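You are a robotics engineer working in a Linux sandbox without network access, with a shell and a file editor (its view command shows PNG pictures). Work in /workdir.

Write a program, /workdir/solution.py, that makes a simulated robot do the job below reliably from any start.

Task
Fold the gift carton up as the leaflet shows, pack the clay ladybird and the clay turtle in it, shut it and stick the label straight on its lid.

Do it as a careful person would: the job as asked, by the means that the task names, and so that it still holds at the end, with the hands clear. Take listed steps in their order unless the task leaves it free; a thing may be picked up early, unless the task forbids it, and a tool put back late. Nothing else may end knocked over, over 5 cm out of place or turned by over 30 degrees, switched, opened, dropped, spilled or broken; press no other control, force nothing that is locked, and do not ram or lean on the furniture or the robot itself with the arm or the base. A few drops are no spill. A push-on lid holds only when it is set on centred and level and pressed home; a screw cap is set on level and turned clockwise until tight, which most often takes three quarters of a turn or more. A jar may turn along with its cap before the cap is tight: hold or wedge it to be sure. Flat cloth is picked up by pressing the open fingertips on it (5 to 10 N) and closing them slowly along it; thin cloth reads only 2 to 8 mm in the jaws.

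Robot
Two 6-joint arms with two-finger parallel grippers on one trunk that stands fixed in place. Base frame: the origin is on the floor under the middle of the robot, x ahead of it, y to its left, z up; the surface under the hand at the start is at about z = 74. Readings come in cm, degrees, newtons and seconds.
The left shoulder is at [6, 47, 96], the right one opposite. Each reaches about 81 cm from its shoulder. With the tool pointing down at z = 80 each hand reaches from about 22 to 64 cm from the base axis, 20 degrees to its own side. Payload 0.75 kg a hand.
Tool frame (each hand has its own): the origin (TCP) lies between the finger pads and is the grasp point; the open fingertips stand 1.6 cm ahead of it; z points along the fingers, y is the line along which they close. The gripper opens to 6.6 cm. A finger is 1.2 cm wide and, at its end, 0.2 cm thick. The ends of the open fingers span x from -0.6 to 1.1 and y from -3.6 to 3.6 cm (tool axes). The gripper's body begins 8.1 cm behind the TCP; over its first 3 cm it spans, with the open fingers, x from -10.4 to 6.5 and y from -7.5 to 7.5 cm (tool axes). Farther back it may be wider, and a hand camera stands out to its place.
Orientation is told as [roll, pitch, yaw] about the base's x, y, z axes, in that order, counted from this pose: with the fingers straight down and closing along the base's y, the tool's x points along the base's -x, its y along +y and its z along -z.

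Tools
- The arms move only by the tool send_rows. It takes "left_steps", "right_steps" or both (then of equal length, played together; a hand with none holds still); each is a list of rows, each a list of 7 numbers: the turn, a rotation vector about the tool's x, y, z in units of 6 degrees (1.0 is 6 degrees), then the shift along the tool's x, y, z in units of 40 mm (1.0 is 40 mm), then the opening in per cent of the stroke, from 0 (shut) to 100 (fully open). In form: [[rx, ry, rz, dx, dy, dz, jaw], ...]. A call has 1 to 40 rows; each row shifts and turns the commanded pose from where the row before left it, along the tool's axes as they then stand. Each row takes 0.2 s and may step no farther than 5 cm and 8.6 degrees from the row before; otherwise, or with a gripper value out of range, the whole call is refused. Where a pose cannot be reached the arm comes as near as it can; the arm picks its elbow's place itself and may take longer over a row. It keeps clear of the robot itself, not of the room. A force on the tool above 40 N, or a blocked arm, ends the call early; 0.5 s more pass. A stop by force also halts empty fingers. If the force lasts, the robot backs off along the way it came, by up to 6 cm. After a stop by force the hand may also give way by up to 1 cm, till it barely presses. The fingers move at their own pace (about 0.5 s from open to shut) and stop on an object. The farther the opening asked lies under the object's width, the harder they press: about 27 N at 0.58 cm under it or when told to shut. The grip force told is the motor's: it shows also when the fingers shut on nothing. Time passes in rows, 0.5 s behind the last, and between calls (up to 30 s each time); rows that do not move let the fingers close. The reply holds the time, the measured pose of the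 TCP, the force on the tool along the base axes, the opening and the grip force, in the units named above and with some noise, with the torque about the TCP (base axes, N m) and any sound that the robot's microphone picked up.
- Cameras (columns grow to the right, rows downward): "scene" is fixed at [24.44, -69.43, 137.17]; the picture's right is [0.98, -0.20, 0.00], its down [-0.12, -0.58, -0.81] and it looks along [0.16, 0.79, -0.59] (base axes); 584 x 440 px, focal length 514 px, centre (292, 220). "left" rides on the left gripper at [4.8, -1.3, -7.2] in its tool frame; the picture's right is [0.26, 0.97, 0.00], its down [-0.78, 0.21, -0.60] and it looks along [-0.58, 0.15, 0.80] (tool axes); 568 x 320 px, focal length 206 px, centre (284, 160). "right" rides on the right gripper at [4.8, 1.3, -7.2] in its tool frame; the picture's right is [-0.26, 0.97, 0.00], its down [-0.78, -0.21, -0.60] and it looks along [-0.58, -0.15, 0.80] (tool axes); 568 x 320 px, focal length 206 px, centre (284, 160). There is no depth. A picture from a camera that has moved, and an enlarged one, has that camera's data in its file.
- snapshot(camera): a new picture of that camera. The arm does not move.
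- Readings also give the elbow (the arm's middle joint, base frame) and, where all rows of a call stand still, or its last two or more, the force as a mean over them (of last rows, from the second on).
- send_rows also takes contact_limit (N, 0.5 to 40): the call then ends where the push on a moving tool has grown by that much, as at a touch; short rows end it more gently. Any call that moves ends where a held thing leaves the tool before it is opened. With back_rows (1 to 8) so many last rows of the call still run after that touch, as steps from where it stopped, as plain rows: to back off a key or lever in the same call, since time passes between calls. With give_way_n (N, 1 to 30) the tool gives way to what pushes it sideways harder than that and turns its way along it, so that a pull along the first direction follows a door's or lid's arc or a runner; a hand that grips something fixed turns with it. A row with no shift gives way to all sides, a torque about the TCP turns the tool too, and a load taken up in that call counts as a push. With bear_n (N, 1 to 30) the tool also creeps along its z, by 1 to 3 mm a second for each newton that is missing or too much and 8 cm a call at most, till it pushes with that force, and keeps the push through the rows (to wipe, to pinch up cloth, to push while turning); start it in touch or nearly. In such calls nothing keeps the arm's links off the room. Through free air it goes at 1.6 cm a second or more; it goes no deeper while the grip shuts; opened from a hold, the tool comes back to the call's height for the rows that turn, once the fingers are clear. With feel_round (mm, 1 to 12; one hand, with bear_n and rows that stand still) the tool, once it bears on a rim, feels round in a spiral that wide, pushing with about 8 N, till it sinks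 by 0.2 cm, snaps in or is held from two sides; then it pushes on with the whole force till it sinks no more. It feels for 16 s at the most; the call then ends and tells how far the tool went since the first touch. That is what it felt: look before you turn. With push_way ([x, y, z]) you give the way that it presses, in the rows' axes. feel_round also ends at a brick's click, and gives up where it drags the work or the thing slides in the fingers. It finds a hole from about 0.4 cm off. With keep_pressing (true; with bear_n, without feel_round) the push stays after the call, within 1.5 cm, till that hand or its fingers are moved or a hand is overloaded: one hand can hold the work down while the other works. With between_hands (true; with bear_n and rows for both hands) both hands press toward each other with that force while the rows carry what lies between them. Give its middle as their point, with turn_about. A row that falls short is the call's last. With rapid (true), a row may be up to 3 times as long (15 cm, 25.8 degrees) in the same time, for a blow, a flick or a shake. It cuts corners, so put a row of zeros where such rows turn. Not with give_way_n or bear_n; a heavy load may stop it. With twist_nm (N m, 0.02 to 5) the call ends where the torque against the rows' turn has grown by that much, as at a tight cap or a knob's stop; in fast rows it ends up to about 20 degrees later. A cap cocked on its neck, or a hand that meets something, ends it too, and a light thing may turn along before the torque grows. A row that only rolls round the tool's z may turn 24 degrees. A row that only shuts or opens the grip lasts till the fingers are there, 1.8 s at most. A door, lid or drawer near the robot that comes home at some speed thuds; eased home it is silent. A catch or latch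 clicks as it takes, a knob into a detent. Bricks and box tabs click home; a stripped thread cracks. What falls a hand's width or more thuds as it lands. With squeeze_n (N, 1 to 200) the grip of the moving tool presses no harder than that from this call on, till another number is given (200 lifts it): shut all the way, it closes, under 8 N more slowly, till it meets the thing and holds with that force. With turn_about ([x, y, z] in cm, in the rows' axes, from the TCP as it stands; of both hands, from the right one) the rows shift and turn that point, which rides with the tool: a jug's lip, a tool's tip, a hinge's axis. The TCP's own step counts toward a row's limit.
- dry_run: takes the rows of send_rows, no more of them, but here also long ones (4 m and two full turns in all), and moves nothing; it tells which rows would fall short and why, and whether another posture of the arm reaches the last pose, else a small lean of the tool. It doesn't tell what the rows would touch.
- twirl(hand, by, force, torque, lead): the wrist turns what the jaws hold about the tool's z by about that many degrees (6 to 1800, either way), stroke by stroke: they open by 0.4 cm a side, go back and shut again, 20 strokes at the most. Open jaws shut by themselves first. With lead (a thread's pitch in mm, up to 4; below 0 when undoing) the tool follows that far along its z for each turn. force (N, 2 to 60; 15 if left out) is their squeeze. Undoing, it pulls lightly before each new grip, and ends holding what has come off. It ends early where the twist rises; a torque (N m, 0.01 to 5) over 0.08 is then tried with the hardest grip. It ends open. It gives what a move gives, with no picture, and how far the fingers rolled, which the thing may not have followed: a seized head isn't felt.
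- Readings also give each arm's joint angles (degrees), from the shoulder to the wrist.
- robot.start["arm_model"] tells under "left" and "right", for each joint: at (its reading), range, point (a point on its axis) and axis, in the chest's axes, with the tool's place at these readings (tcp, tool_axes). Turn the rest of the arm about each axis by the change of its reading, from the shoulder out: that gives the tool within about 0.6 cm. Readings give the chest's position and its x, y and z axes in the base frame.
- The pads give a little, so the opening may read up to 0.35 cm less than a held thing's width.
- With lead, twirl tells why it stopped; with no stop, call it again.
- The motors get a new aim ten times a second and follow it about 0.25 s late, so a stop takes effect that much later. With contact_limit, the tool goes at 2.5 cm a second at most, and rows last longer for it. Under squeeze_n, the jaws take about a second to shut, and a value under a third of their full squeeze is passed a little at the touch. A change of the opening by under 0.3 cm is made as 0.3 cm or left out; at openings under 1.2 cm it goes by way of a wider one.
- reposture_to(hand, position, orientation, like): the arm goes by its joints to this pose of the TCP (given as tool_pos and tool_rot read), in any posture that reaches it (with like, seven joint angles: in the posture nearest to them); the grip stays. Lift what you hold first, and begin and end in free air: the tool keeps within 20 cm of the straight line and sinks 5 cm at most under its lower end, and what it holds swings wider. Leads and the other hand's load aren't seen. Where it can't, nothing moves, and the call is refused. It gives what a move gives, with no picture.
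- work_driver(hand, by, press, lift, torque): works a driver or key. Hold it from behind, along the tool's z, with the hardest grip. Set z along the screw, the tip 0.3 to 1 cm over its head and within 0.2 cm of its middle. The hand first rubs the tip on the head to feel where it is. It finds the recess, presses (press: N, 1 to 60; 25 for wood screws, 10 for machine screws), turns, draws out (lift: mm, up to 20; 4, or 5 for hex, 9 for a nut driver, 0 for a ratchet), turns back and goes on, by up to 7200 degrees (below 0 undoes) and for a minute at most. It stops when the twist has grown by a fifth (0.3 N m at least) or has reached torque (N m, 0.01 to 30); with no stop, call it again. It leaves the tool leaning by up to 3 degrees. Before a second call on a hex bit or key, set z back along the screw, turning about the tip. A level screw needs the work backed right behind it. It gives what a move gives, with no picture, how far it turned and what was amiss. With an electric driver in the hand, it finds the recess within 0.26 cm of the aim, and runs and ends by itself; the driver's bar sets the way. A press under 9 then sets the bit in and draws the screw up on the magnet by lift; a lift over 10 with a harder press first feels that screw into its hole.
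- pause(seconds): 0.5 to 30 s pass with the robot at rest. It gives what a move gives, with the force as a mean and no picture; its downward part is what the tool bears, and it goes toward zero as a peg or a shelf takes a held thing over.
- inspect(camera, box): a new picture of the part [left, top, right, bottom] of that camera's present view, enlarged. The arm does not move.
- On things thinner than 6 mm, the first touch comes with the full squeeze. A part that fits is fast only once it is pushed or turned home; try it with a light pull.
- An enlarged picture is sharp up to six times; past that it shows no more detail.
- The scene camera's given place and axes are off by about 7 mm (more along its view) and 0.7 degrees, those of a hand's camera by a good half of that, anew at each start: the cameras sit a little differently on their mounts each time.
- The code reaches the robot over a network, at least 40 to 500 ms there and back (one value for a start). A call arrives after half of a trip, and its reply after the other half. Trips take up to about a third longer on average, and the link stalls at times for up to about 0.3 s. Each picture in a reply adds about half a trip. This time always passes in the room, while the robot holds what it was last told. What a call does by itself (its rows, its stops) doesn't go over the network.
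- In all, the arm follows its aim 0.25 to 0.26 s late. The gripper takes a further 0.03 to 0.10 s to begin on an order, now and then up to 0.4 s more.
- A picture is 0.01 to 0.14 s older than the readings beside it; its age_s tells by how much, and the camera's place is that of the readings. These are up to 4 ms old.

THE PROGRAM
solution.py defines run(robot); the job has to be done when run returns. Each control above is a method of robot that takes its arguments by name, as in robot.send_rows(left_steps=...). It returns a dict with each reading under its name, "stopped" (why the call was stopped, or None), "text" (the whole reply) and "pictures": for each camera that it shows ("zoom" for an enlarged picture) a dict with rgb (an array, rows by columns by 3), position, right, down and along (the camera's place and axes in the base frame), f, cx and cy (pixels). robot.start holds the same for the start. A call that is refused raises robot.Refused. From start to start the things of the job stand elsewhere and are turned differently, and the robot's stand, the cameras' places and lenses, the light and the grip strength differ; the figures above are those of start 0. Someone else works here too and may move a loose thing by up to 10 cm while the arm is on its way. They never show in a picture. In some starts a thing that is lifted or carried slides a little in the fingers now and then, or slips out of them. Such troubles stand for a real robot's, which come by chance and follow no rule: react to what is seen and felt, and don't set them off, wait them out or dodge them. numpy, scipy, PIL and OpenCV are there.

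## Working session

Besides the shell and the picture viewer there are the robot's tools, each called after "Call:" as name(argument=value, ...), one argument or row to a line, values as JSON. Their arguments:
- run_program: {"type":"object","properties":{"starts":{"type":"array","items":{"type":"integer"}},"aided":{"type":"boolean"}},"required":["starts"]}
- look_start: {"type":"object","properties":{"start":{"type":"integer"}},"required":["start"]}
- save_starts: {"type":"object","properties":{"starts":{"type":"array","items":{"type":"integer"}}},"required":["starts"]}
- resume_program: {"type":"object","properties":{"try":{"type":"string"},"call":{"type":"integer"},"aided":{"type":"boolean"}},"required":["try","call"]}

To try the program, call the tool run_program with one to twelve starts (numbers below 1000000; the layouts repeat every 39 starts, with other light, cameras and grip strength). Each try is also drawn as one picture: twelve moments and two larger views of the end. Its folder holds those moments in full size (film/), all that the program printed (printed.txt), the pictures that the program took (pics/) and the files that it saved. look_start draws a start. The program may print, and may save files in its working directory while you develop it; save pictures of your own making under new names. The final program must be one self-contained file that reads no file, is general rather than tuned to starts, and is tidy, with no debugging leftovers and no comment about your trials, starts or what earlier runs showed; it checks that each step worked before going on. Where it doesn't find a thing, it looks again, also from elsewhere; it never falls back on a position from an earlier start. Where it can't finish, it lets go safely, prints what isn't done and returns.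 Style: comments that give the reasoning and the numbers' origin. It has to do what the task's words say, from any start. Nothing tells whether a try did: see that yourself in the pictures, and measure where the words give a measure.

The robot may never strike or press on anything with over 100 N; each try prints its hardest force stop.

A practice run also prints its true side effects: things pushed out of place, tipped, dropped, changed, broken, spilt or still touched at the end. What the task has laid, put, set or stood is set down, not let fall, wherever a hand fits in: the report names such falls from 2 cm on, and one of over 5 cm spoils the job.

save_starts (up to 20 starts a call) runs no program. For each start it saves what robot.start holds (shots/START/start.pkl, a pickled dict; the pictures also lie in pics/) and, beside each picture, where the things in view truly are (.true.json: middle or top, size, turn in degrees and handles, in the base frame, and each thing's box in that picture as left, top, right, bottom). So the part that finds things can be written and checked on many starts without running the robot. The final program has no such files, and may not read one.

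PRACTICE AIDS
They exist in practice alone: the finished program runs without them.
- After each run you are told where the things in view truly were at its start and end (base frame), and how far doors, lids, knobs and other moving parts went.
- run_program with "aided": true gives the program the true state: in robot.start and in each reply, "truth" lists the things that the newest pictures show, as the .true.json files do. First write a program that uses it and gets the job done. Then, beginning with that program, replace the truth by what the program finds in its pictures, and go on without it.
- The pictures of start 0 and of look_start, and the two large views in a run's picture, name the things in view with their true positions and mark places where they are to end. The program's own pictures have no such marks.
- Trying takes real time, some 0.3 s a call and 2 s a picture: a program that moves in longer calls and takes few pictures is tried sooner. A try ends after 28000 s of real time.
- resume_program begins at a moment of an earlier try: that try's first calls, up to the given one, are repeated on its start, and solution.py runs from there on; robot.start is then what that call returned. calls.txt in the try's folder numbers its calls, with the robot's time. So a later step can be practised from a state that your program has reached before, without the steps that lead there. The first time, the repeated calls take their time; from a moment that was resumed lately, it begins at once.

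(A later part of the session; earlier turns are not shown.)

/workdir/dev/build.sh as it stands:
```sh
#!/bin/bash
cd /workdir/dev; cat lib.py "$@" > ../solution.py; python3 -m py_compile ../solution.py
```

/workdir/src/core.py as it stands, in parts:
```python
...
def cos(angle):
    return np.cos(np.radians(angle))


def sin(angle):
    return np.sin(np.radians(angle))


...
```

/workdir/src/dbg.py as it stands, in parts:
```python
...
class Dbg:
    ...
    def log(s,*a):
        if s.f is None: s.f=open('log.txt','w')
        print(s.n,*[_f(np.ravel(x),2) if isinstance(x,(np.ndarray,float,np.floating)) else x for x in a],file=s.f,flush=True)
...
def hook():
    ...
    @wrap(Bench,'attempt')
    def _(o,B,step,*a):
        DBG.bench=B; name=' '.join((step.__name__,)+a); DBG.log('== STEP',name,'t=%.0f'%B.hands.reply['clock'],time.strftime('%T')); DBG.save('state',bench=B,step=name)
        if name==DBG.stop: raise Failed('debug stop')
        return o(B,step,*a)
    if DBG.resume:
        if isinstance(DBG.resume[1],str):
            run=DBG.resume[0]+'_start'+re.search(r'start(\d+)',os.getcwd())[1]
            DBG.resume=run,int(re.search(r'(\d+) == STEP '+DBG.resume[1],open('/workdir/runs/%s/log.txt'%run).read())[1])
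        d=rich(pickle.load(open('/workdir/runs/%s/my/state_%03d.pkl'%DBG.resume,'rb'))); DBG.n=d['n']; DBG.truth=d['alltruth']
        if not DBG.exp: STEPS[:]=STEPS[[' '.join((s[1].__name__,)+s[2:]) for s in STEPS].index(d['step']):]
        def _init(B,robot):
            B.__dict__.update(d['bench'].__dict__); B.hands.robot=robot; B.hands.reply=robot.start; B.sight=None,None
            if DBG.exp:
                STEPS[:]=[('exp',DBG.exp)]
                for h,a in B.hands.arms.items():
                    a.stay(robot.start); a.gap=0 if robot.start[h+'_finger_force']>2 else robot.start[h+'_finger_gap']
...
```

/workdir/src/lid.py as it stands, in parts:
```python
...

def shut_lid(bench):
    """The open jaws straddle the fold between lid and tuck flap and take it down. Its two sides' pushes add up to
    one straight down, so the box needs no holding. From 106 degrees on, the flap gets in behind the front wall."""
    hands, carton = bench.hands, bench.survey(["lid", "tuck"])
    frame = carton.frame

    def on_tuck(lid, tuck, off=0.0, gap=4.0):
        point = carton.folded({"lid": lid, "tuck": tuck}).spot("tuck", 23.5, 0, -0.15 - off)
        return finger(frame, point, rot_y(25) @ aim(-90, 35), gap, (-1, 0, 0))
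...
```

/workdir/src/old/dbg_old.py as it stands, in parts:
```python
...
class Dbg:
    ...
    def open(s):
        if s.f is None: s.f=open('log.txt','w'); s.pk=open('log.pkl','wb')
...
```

View /workdir/runs/063_start20/film.png

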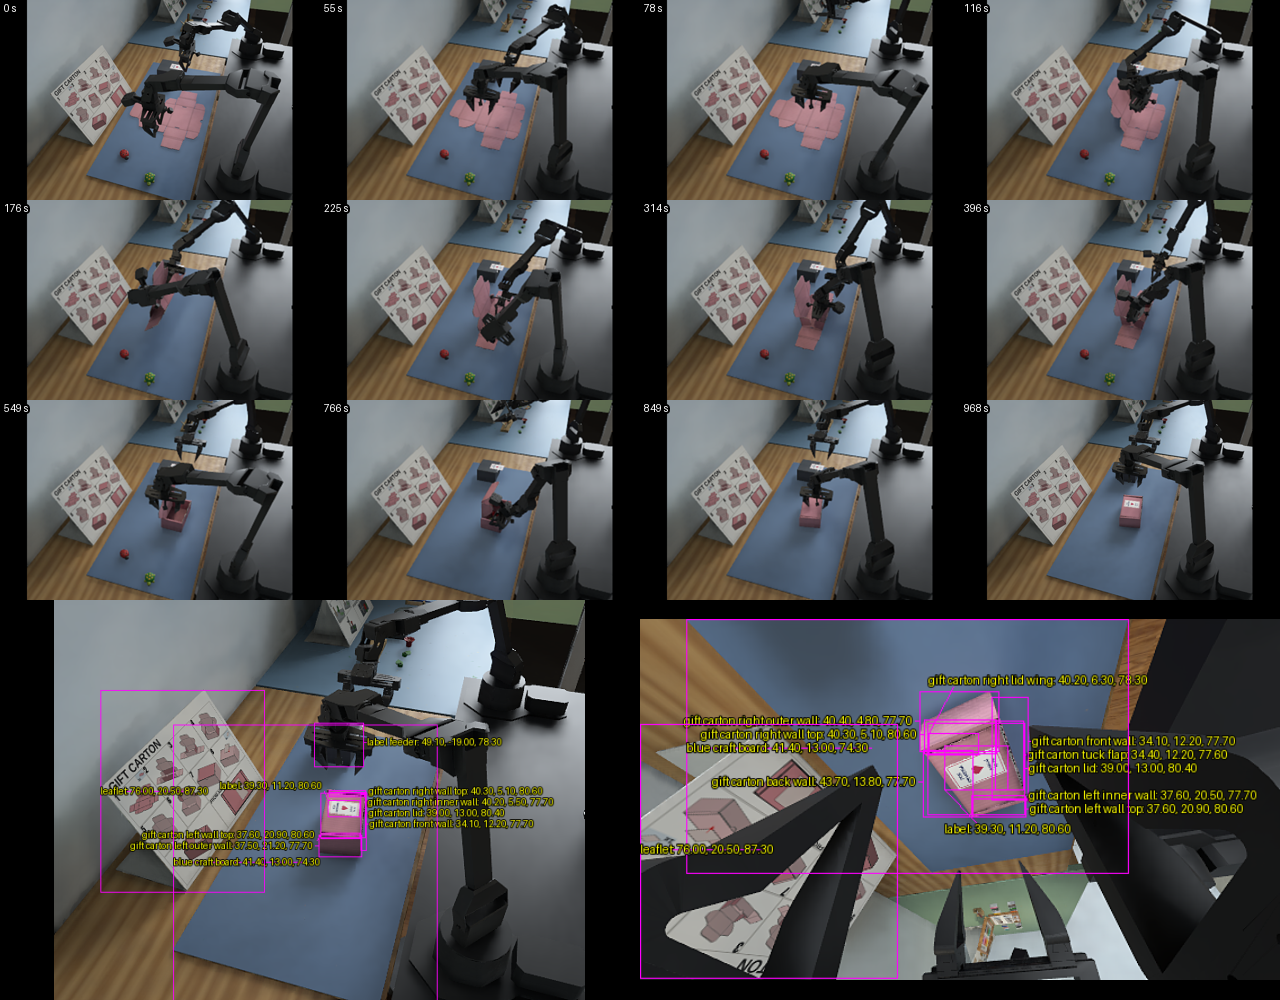

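```bash
cd /workdir; cat > dev/marg.py <<'E'
# marg.py glob : margins of critical steps from logs (true angles are carried forward)
import sys,glob,re,numpy as np
for R in sorted(glob.glob('/workdir/runs/'+sys.argv[1])):
    A={}; out=[]; tk=[]; ge=0
    for l in open(R+'/log.txt'):
        A.update({k:int(v) for k,v in re.findall(r' ([a-z]+)=(-?\d+)\b',l) if k!='t'})
        w=l.split()[1]
        if w=='get_under_ear+9': ge+=1
        if 'STEP fold_side right' in l: out.append('w%d/%d'%(A.get('fw',0),A.get('bw',0)))
        if w.startswith('latch_side+7'): h=l.split()[2][0]; out.append('%s%d(%d/%d)'%(h,A.get(h+'wt',0),A['fw'],A['bw']) if h=='r' else 'l%d'%A.get('lwt',0))
        if 'STEP pack ladybird' in l: out.append('rims %d/%d'%(A['rwt'],A['lwt']))
        if w.startswith('shut_lid') and 40<A.get('lid',0)<66:
            a,t=np.radians([A['lid'],A['lid']+A['tf']]); tk.append('%d/%d:%.1f,%.1f'%(A['lid'],A['tf'],4.9-9.5*np.sin(a)-5.3*np.sin(t)+4.6,.1+9.5*np.cos(a)+5.3*np.cos(t)))
    F=re.findall(r'F[lr]=(\d+)',open(R+'/log.txt').read())
    print(R.split('/')[-1].replace('start',''),'ear x%d'%ge,*out,'|',*tk[-3:],'| F',max(F+['0']))
E
python3 dev/marg.py '06[23]*'; grep -h "F[lr]=3[3-9]" runs/063*/log.txt | awk '{print $2, $NF}' | sed 's/+[0-9]*//' | sort | uniq -c | head -20
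```

```text
062_0 ear x2 w83/78 r78(83/81) l80 rims 88/95 | 48/101:-0.3,1.9 52/107:0.1,1.0 62/107:0.1,-0.6 | F 0
062_18 ear x2 w81/79 r73(81/84) l80 rims 82/95 | 44/105:0.2,2.4 48/111:0.5,1.5 61/113:0.6,-0.6 | F 0
062_22 ear x2 w82/78 r79(82/88) l82 rims 93/94 | 43/116:1.1,2.1 54/116:0.9,0.5 61/116:0.9,-0.6 | F 0
062_27 ear x2 w81/78 r70(81/90) | | F 0
062_29 ear x2 w82/78 r78(82/81) l81 rims 84/95 | 45/109:0.5,2.1 50/113:0.7,1.1 60/113:0.6,-0.4 | F 0
062_3 ear x2 w82/78 r78(82/88) | | F 0
062_4 ear x3 | | F 0
062_9 ear x2 w84/79 r79(84/84) l80 rims 88/95 | 46/116:1.0,1.7 55/116:0.9,0.3 63/116:0.9,-0.9 | F 0
063_1 ear x2 w82/79 r75(82/88) l80 rims 94/95 | 44/116:1.1,2.0 54/116:0.9,0.5 62/116:0.9,-0.7 | F 33
063_11 ear x4 w82/79 r77(82/82) l81 rims 94/95 | | F 34
063_13 ear x2 w83/77 r78(83/87) l80 rims 93/93 | 45/115:1.0,1.8 50/115:0.9,1.1 59/115:0.8,-0.3 | F 32
063_17 ear x2 w83/78 r78(83/90) l81 rims 94/95 | 46/116:1.0,1.7 55/116:0.9,0.3 64/116:1.0,-1.0 | F 0
063_20 ear x2 w82/78 r76(82/90) l80 rims 90/89 | 45/115:1.0,1.8 55/115:0.8,0.3 63/115:0.9,-0.9 | F 0
063_27 ear x2 w82/78 r74(82/89) l80 rims 90/94 | 46/114:0.9,1.7 56/116:0.9,0.2 64/116:1.0,-1.0 | F 31
063_3 ear x2 w81/79 r76(81/85) l81 rims 87/95 | 48/114:0.8,1.4 57/114:0.7,0.0 65/116:1.0,-1.2 | F 0
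063_30 ear x3 w82/79 r75(82/80) l81 rims 89/95 | 44/114:0.9,2.0 49/116:1.0,1.2 58/116:0.9,-0.1 | F 33
063_31 ear x2 w82/79 r75(82/84) l81 rims 90/90 | 48/108:0.3,1.6 53/110:0.4,0.7 62/110:0.4,-0.7 | F 31
063_4 ear x2 w82/78 r74(82/90) l81 rims 92/95 | 47/108:0.3,1.8 50/114:0.8,1.1 60/114:0.7,-0.4 | F 33
      1 get_under_ear Fl=33
      1 get_under_ear Fl=34
      2 pry_up_back_wall Fl=33
      1 pry_up_back_wall Fr=33
```

```bash
cd /workdir; ls src; wc -l src/*.py; cat src/build.sh src/parts.txt
```

```text
air.py
animals.py
bench.py
build.sh
carton.py
core.py
d.sh
dbg.py
dry.py
ed.py
env.py
eyes.py
fold.py
geo.py
lid.py
old
parts.txt
see.py
    15 src/air.py
   128 src/animals.py
   156 src/bench.py
    84 src/carton.py
   432 src/core.py
   111 src/dbg.py
    92 src/dry.py
     8 src/ed.py
     3 src/env.py
   182 src/eyes.py
   388 src/fold.py
    74 src/geo.py
   283 src/lid.py
   280 src/see.py
  2236 total
#!/bin/bash
# build.sh [python line]  e.g. build.sh "DBG.resume=('053_start3',120); DBG.stop='fold_sides'"
cd /workdir/src; (cat core.py see.py $(cat parts.txt) dbg.py; echo "$1") > ../solution.py; python3 -m py_compile ../solution.py
carton.py eyes.py bench.py animals.py fold.py lid.py
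```

```bash
cd /workdir/src; cat core.py
```

```text
import re
from contextlib import suppress
from functools import partial

import cv2
import numpy as np
from scipy import ndimage
from scipy.optimize import least_squares
from scipy.spatial.transform import Rotation

# Lengths are in cm and angles in degrees throughout.
HANDS = ("left", "right")
SIDE = {"left": 1.0, "right": -1.0}
OTHER = {"left": "right", "right": "left"}


class Failed(Exception):
    """A step did not work and there is no safe way to go on with it."""


class Upset(Exception):
    """A move was stopped or a thing left the fingers; the step is worth another try after a fresh look."""


def vec(*numbers):
    return np.array(numbers, float)


def unit(v):
    return v / np.linalg.norm(v)


def cos(angle):
    return np.cos(np.radians(angle))


def sin(angle):
    return np.sin(np.radians(angle))


def atan2(y, x):
    return np.degrees(np.arctan2(y, x))


def acos(value):
    return np.degrees(np.arccos(np.clip(value, -1, 1)))


def rot_x(a):
    return np.array([[1, 0, 0], [0, cos(a), -sin(a)], [0, sin(a), cos(a)]])


def rot_y(a):
    return np.array([[cos(a), 0, sin(a)], [0, 1, 0], [-sin(a), 0, cos(a)]])


def rot_z(a):
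    return np.array([[cos(a), -sin(a), 0], [sin(a), cos(a), 0], [0, 0, 1]])


def rot_vec(v):
    return Rotation.from_rotvec(v, degrees=True).as_matrix()


def turn_of(R):
    return Rotation.from_matrix(R).as_rotvec(degrees=True)


UP = vec(0, 0, 1)

# ---------------------------------------------------------------------------------------------
# The arms
# ---------------------------------------------------------------------------------------------

FINGERS_DOWN = np.diag([-1.0, 1.0, -1.0])
# Link lengths as robot.start["arm_model"] gives them.
UPPER_ARM = vec(5.955, 0, 30.0)
FOREARM = 30.0
WRIST_TO_TCP = 19.97
# The middle of the fingers' 1 cm wide end in the tool frame. All poses below are poses of this point.
TIP = vec(0.3, 0, 1.6)
# The joints' ranges, less what their commands may lead by.
LOWEST, HIGHEST = vec(-170, -100, 15, -168, -102, -170), vec(170, 68.5, 174, 168, 123, 170)
STROKE = 6.6
ROW_TIME = 0.2
# How far each joint stays behind its command through friction, as its readings show in free air; at shoulder
# and elbow it grows with each cm of the lever that the arm's weight has, and so does their sag.
DEAD_BAND = vec(0.11, 0.14, 0.20, 0.18, 0.18, 0.20)
DEAD_BAND_PER_CM = vec(0, 0.017, 0.007, 0, 0, 0)
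SAG_PER_CM = vec(0, 0.028, 0.014, 0, 0, 0)
# The joints' stiffness in N m per radian. The waist and the rolling joints are by far the softest, so a plain
# command into a thing makes the fingers skid sideways; a push is therefore worked out joint by joint.
STIFFNESS = vec(43, 265, 227, 10, 37, 10)


def aim(heading, lean, roll=0.0):
    """Fingers leaning from straight down towards a heading; at roll 0 the jaws close level."""
    return rot_z(heading) @ rot_y(-lean) @ rot_z(roll) @ FINGERS_DOWN


class Pose:
    """Where the fingertips are, how the tool is turned, how far the jaws are open, and the push (N) they give."""

    def __init__(self, p, R, gap=0.0, push=(0, 0, 0)):
        self.p, self.R, self.gap, self.push = np.array(p, float), R, gap, np.array(push, float)

    def shifted(self, by):
        return Pose(self.p + by, self.R, self.gap)

    def opened(self, gap):
        return Pose(self.p, self.R, gap)

    def towards(self, other, part):
        return Pose(self.p + part * (other.p - self.p), self.R @ rot_vec(part * turn_of(self.R.T @ other.R)),
                    self.gap + part * (other.gap - self.gap), self.push + part * (other.push - self.push))

    def least_rows_to(self, other):
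        """A row may go 5 cm and 8.6 degrees."""
        return 1 + int(max(np.linalg.norm(other.p - self.p) / 4.8, np.linalg.norm(turn_of(self.R.T @ other.R)) / 8.4))

    def rows_to(self, other, speed):
        """Rows for an even pace; a sideways newton winds the command up by about 1 cm and 2 degrees. The jaws are
        a row or two out of step with the arm, so they go slowly, or a single fingertip would leave its line."""
        push = np.linalg.norm((other.push - self.push) * vec(1, 1, 0.25))
        return int(np.ceil(max(np.linalg.norm(other.p - self.p) / (speed * ROW_TIME),
                               (np.linalg.norm(turn_of(self.R.T @ other.R)) + 2.5 * push) / 6.0,
                               abs(other.gap - self.gap) / 0.5, 1) - 0.05))


class Arm:
    """One arm: its kinematics, the errors of its readings, and the command that it was last given."""

    def __init__(self, name, start):
        self.name = name
        self.shoulder = vec(*start["chest position"]) + vec(*start["arm_model"][name]["point"][1])
        p, R = self.tcp_read(start)
        camera = Camera(start["pictures"][name])
        self.mount = R.T @ (camera.p - p), R.T @ camera.R
        # Joint zeros (6), shift and turn of the camera's mount (6), shift and turn of the shoulder (6).
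        self.errors = np.zeros(18)
        self.command = Pose(p, R, STROKE)
        self.joints = self.joints_read(start)
        self.gap = STROKE
        self.push = np.zeros(3)
        self.sense = np.zeros(6)
        # For each joint: how much of the usual friction and sag it has, and a steady miss; and their covariance.
        self.habits = np.tile(vec(1, 1, 0), (6, 1))
        self.doubts = np.tile(np.diag(vec(0.25, 0.3, 0.12) ** 2), (6, 1, 1))
        self.lead = np.zeros(6)
        self.rest = None  # while the hand carries a thing: a pose in which that stands on the board
        self.balance = np.ones(3, np.float32)  # undoes the camera's colour cast

    def tcp_read(self, reply):
        turn = Rotation.from_euler("xyz", reply[self.name + "_tool_rot"], degrees=True).as_matrix()
        return vec(*reply[self.name + "_tool_pos"]), turn @ FINGERS_DOWN

    def joints_read(self, reply):
        """Taken from the pose, which is read more finely than the joints are."""
        return self.inverse(*self.tcp_read(reply), reply[self.name + "_joint angles"][5] < 0)

    def forward(self, q):
        upper = rot_z(q[0]) @ rot_y(q[1])
        fore = upper @ rot_y(q[2])
        R = fore @ rot_z(q[3]) @ rot_y(q[4]) @ rot_z(q[5])
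        return self.shoulder + upper @ UPPER_ARM + FOREARM * fore[:, 2] + WRIST_TO_TCP * R[:, 2], R

    def wind_up(self, q, push):
        """How far each joint must be commanded past its place for the fingertips to give this push."""
        upper = rot_z(q[0]) @ rot_y(q[1])
        fore = upper @ rot_y(q[2])
        elbow = self.shoulder + upper @ UPPER_ARM
        wrist = elbow + FOREARM * fore[:, 2]
        p, R = self.forward(q)
        axes = np.array([UP, upper[:, 1], upper[:, 1], fore[:, 2], (fore @ rot_z(q[3]))[:, 1], R[:, 2]])
        levers = (p + R @ TIP - np.array([self.shoulder, self.shoulder, elbow, wrist, wrist, wrist])) / 100
        return np.degrees(np.cross(axes, levers) @ push / STIFFNESS)

    def inverse(self, p, R, cocked):
        """The elbow-up posture. The wrist bends down as at the start, or is cocked up for a hand that lies flat."""
        wrist = p - WRIST_TO_TCP * R[:, 2] - self.shoulder
        far, upper, crank = np.linalg.norm(wrist), np.linalg.norm(UPPER_ARM), atan2(UPPER_ARM[0], UPPER_ARM[2])
        waist = atan2(wrist[1], wrist[0])
        shoulder = acos(wrist[2] / far) - acos((upper ** 2 + far ** 2 - FOREARM ** 2) / (2 * upper * far)) - crank
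        elbow = acos((far ** 2 - upper ** 2 - FOREARM ** 2) / (2 * upper * FOREARM)) + crank
        M = (rot_z(waist) @ rot_y(shoulder + elbow)).T @ R
        s = -1 if cocked else 1
        # A roll just past half a turn is counted on the side from which each hand comes to it in this job.
        seam = {"left": 154, "right": 195}[self.name]
        roll = (atan2(s * M[2, 1], -s * M[2, 0]) + seam) % 360 - seam
        return vec(waist, shoulder, elbow, atan2(s * M[1, 2], s * M[0, 2]), s * acos(M[2, 2]), roll)

    def tcp_true(self, q, errors=None):
        e = self.errors if errors is None else errors
        p, R = self.forward(q + e[:6])
        tilt = rot_vec(e[15:])
        return self.shoulder + tilt @ (p - self.shoulder) + e[12:15], tilt @ R

    def pose_at(self, q, gap, push=(0, 0, 0)):
        p, R = self.tcp_true(q)
        return Pose(p + R @ TIP, R, gap, push)

    def joints_for(self, pose, cocked=None):
        """The joint readings at which the fingertips truly have this pose; the wrist stays as it is unless told."""
        cocked = self.joints[4] < 0 if cocked is None else cocked
        tilt = rot_vec(self.errors[15:])
        p = self.shoulder + tilt.T @ (pose.p - pose.R @ TIP - self.errors[12:15] - self.shoulder)
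        return self.inverse(p, tilt.T @ pose.R, cocked) - self.errors[:6]

    def way_along(self, poses):
        """A roll that runs out of its range waits at its end rather than jump to the other one."""
        joints = np.degrees(np.unwrap(np.radians([self.joints, *map(self.joints_for, poses)]), axis=0))
        return [(q, pose.gap, pose.push) for q, pose in zip(joints[1:], poses)]

    def joints_of_picture(self, camera):
        R = camera.R @ self.mount[1].T
        return self.inverse(camera.p - R @ self.mount[0], R, self.joints[4] < 0)

    def camera_at(self, q, errors=None):
        e = self.errors if errors is None else errors
        p, R = self.tcp_true(q, e)
        return p + R @ (self.mount[0] + e[6:9]), R @ rot_vec(e[9:12]) @ self.mount[1]

    def heading_to(self, p):
        return atan2(p[1] - self.shoulder[1], p[0] - self.shoulder[0])

    def reaches(self, pose, cocked=None):
        """Within the joints' ranges, and clear of the stretched elbow and the straight wrist."""
        q = self.joints_for(pose, cocked)
        return np.all((LOWEST < q) & (q < HIGHEST)) and q[2] > 25 and abs(q[4]) > 10

    def parked(self, end):
        """Joints with the arm drawn up and the wrist nearly straight, its rolls half way to those of the end."""
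        rolls = (self.joints + end) / 2
        return vec(-30 * SIDE[self.name], -10, 115, rolls[3], 14 * np.sign(self.joints[4]), rolls[5])

    @property
    def goal(self):
        return self.pose_at(self.joints, self.gap, self.push)

    def lag_terms(self):
        """For each joint, what friction, sag and a steady miss would each ask to be added to its command."""
        q = self.joints
        fore, hand = FOREARM * sin(q[1] + q[2]), WRIST_TO_TCP * (rot_z(-q[0]) @ self.forward(q)[1])[0, 2]
        levers = vec(0, (rot_y(q[1]) @ UPPER_ARM)[0] + 0.7 * fore + 0.2 * hand, fore + 0.3 * hand, 0, 0, 0)
        return np.c_[(DEAD_BAND + DEAD_BAND_PER_CM * abs(levers)) * self.sense, -SAG_PER_CM * levers, np.ones(6)]

    def forget_place(self):
        """The steady miss belongs to a posture; after a long way it is as unknown as at first."""
        self.habits[:, 2] = self.doubts[:, 2, :] = self.doubts[:, :, 2] = 0
        self.doubts += np.diag(vec(0.04, 0.03, 0.15) ** 2)

    def learn(self, reply):
        """At rest in free air: a Kalman step on the habits, where a joint's rest scatters by 0.12 degrees."""
        misses = np.clip(self.joints - self.joints_read(reply), -1.5, 1.5)
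        for terms, needed, habit, doubt in zip(self.lag_terms(), self.lead + misses, self.habits, self.doubts):
            gain = doubt @ terms / (terms @ doubt @ terms + 0.12 ** 2)
            habit += gain * (needed - terms @ habit)
            doubt -= 0.8 * np.outer(gain, terms @ doubt)
        return misses

    def command_for(self, q, gap, push):
        """Takes the next goal. Each joint is led by its dead band in the sense that it moves, and held up."""
        q = np.clip(q, LOWEST, HIGHEST)
        self.sense = np.clip(self.sense + (q - self.joints) / 0.08, -1, 1)
        self.joints, self.gap, self.push = q, gap, push
        self.lead = (self.lag_terms() * self.habits).sum(1)
        return Pose(*self.forward(np.clip(q + self.lead + self.wind_up(q, push), LOWEST - 1, HIGHEST + 1)), gap)

    def row_to(self, command):
        last, self.command = self.command, command
        row = [*(turn_of(last.R.T @ command.R) / 6), *(last.R.T @ (command.p - last.p) / 4),
               np.clip(100 * command.gap / STROKE, 0, 100)]
        return [float(number) for number in row]

    def stay(self, reply):
        """Gives up the goal and takes the place where the arm is instead."""
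        self.joints, self.sense, self.push = self.joints_read(reply), np.zeros(6), np.zeros(3)


class Hands:
    """Moves both arms in true coordinates and takes pictures whose camera places are corrected."""

    def __init__(self, robot):
        self.robot = robot
        self.reply = robot.start
        self.arms = {name: Arm(name, robot.start) for name in HANDS}
        self.clicks = 0

    def pin_commands(self):
        """Rows count from the last command, which is only roughly known at the start and after a stop."""
        for hand, arm in self.arms.items():
            held_up = arm.joints_read(self.reply) + (arm.lag_terms() * arm.habits)[:, 1:].sum(1)
            try:
                self.reposture(hand, held_up)
            except self.robot.Refused:
                arm.command = Pose(*arm.forward(held_up), arm.gap)

    def call(self, control, **arguments):
        reply = getattr(self.robot, control)(**arguments)
        if "left_tool_pos" in reply:
            self.reply = reply
        self.clicks += reply["text"].count("click")
        return reply

    def goal(self, hand):
        return self.arms[hand].goal

    def pose(self, hand):
        arm = self.arms[hand]
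        return arm.pose_at(arm.joints_read(self.reply), self.reply[hand + "_finger_gap"])

    def lag(self, hand):
        """How far the fingertips are held off their goal: the arm is soft, so this is our sense of touch."""
        return self.pose(hand).p - self.goal(hand).p

    def play(self, ways, hold=0, **options):
        """Plays lists of (joints, gap, push) for the hands together; a hand with no list keeps its goal."""
        count = max(len(way) for way in ways.values()) + hold
        ways = {hand: ways.get(hand, [(arm.joints, arm.gap, arm.push)]) for hand, arm in self.arms.items()}
        done, restarts = 0, 0
        while done < count:
            rows, marks = {hand: [] for hand in HANDS}, []
            while done < count and len(marks) < 34:
                commands = {hand: self.arms[hand].command_for(*way[min(done, len(way) - 1)])
                            for hand, way in ways.items()}
                parts = max(self.arms[hand].command.least_rows_to(commands[hand]) for hand in HANDS)
                for left in range(parts, 0, -1):
                    marks.append(done)
                    for hand, arm in self.arms.items():
                        rows[hand].append(arm.row_to(arm.command.towards(commands[hand], 1 / left)))
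                done += 1
            reply = self.call("send_rows", left_steps=rows["left"], right_steps=rows["right"], **options)
            stop = reply["stopped"] or ("out of reach" if "out of reach" in reply["text"] else "")
            if not stop:
                continue
            self.pin_commands()
            # Card that slides between the closing jaws, as it should in a pinch, is also told as lost.
            lost = re.search(r"row (\d+) \((left|right) hand\): the held thing left", reply["text"])
            if lost and not self.arms[lost[2]].rest and restarts < 4:
                done, restarts = marks[min(int(lost[1]), len(marks)) - 1], restarts + 1
                continue
            for arm in self.arms.values():
                arm.stay(reply)
            raise Upset(stop)

    def move(self, paths, speed=8.0, **options):
        """Straight lines through the poses {hand: pose or list}; the hands pass their n-th poses together."""
        paths = {hand: path if isinstance(path, list) else [path] for hand, path in paths.items()}
        here = {hand: self.goal(hand) for hand in paths}
        lines = {hand: [] for hand in paths}
        for index in range(max(len(path) for path in paths.values())):
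            there = {hand: path[min(index, len(path) - 1)] for hand, path in paths.items()}
            count = max(here[hand].rows_to(there[hand], speed) for hand in paths)
            for hand in paths:
                lines[hand] += [here[hand].towards(there[hand], (k + 1) / count) for k in range(count)]
            here = there
        self.play({hand: self.arms[hand].way_along(line) for hand, line in lines.items()}, **options)

    def jaws(self, hand, gap, squeeze=200):
        """Opens or shuts one hand on the spot; returns the opening that it came to."""
        arm = self.arms[hand]
        arm.gap = arm.command.gap = gap
        self.call("send_rows", squeeze_n=squeeze, **{hand + "_steps": [arm.row_to(arm.command)] * 2})
        return self.reply[hand + "_finger_gap"]

    def turn_joints(self, ends, gaps, speed=20.0, **options):
        count = 1.0
        for hand, end in ends.items():
            arm = self.arms[hand]
            marks = [arm.forward(arm.joints + part * (end - arm.joints)) for part in np.linspace(0, 1, 13)]
            for (p, R), (next_p, next_R) in zip(marks, marks[1:]):
                count = max(count, 12 * np.linalg.norm(next_p - p) / (speed * ROW_TIME),
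                            12 * np.linalg.norm(turn_of(R.T @ next_R)) / 6.2)
        parts = np.linspace(0, 1, int(np.ceil(count)) + 1)[1:]
        ways = {}
        for hand, end in ends.items():
            q, gap = self.arms[hand].joints, self.arms[hand].gap
            ways[hand] = [(q + part * (end - q), gap + part * (gaps[hand] - gap), np.zeros(3)) for part in parts]
        self.play(ways, **options)

    def swing(self, poses, speed=20.0, cocked=()):
        """Through free air by the joints, so that a wrist never turns the short way into its end stop."""
        ends = {hand: self.arms[hand].joints_for(pose, hand in cocked) for hand, pose in poses.items()}
        gaps = {hand: pose.gap for hand, pose in poses.items()}
        # Rows cannot take a wrist through its straight posture; that is done high up, by a short reposture.
        flips = {hand: self.arms[hand].parked(end) for hand, end in ends.items()
                 if end[4] * self.arms[hand].joints[4] < 0}
        if flips:
            self.turn_joints(flips, gaps, speed)
        for hand, q in flips.items():
            self.arms[hand].joints = q * vec(1, 1, 1, 1, -1, 1)
            self.reposture(hand, self.arms[hand].joints)
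        self.turn_joints(ends, gaps, speed, hold=3)
        for hand in poses:
            self.arms[hand].forget_place()
            self.arms[hand].learn(self.reply)

    def reposture(self, hand, q):
        arm = self.arms[hand]
        p, R = arm.forward(q)
        mirror = -SIDE[hand]  # the left arm reads its waist and rolls the other way round
        like = [mirror * q[0], q[1], 0.0, q[2], mirror * q[3], q[4], mirror * q[5]]
        self.call("reposture_to", hand=hand, position=p.tolist(), like=[float(angle) for angle in like],
                  orientation=Rotation.from_matrix(R @ FINGERS_DOWN).as_euler("xyz", degrees=True).tolist())
        arm.command = Pose(p, R, arm.gap)

    def settle(self, poses, within=0.2):
        """A move in free air, then a nudge for each joint that misses, till the fingertips are on their goal."""
        self.move(poses, hold=2)
        for _ in range(3):
            off = [hand for hand in poses if np.linalg.norm(self.lag(hand)) > within]
            if not off:
                return
            for hand in off:
                arm = self.arms[hand]
                misses = arm.learn(self.reply)
                arm.sense = np.where(abs(misses) > 0.08, np.sign(misses), arm.sense)
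            self.move({hand: self.goal(hand) for hand in off}, hold=1)

    def look(self, name, box=None):
        if box is None:
            camera = Camera(self.call("snapshot", camera=name)["pictures"][name])
        else:
            camera = Camera(self.call("inspect", camera=name, box=[int(b) for b in box])["pictures"]["zoom"])
        if name in self.arms:
            arm = self.arms[name]
            camera.joints = arm.joints_of_picture(camera)
            camera.p, camera.R = arm.camera_at(camera.joints)
            camera.rgb = camera.rgb * arm.balance
            camera.hidden = camera.mask(finger_hulls(self.pose(name)))
        return camera
```

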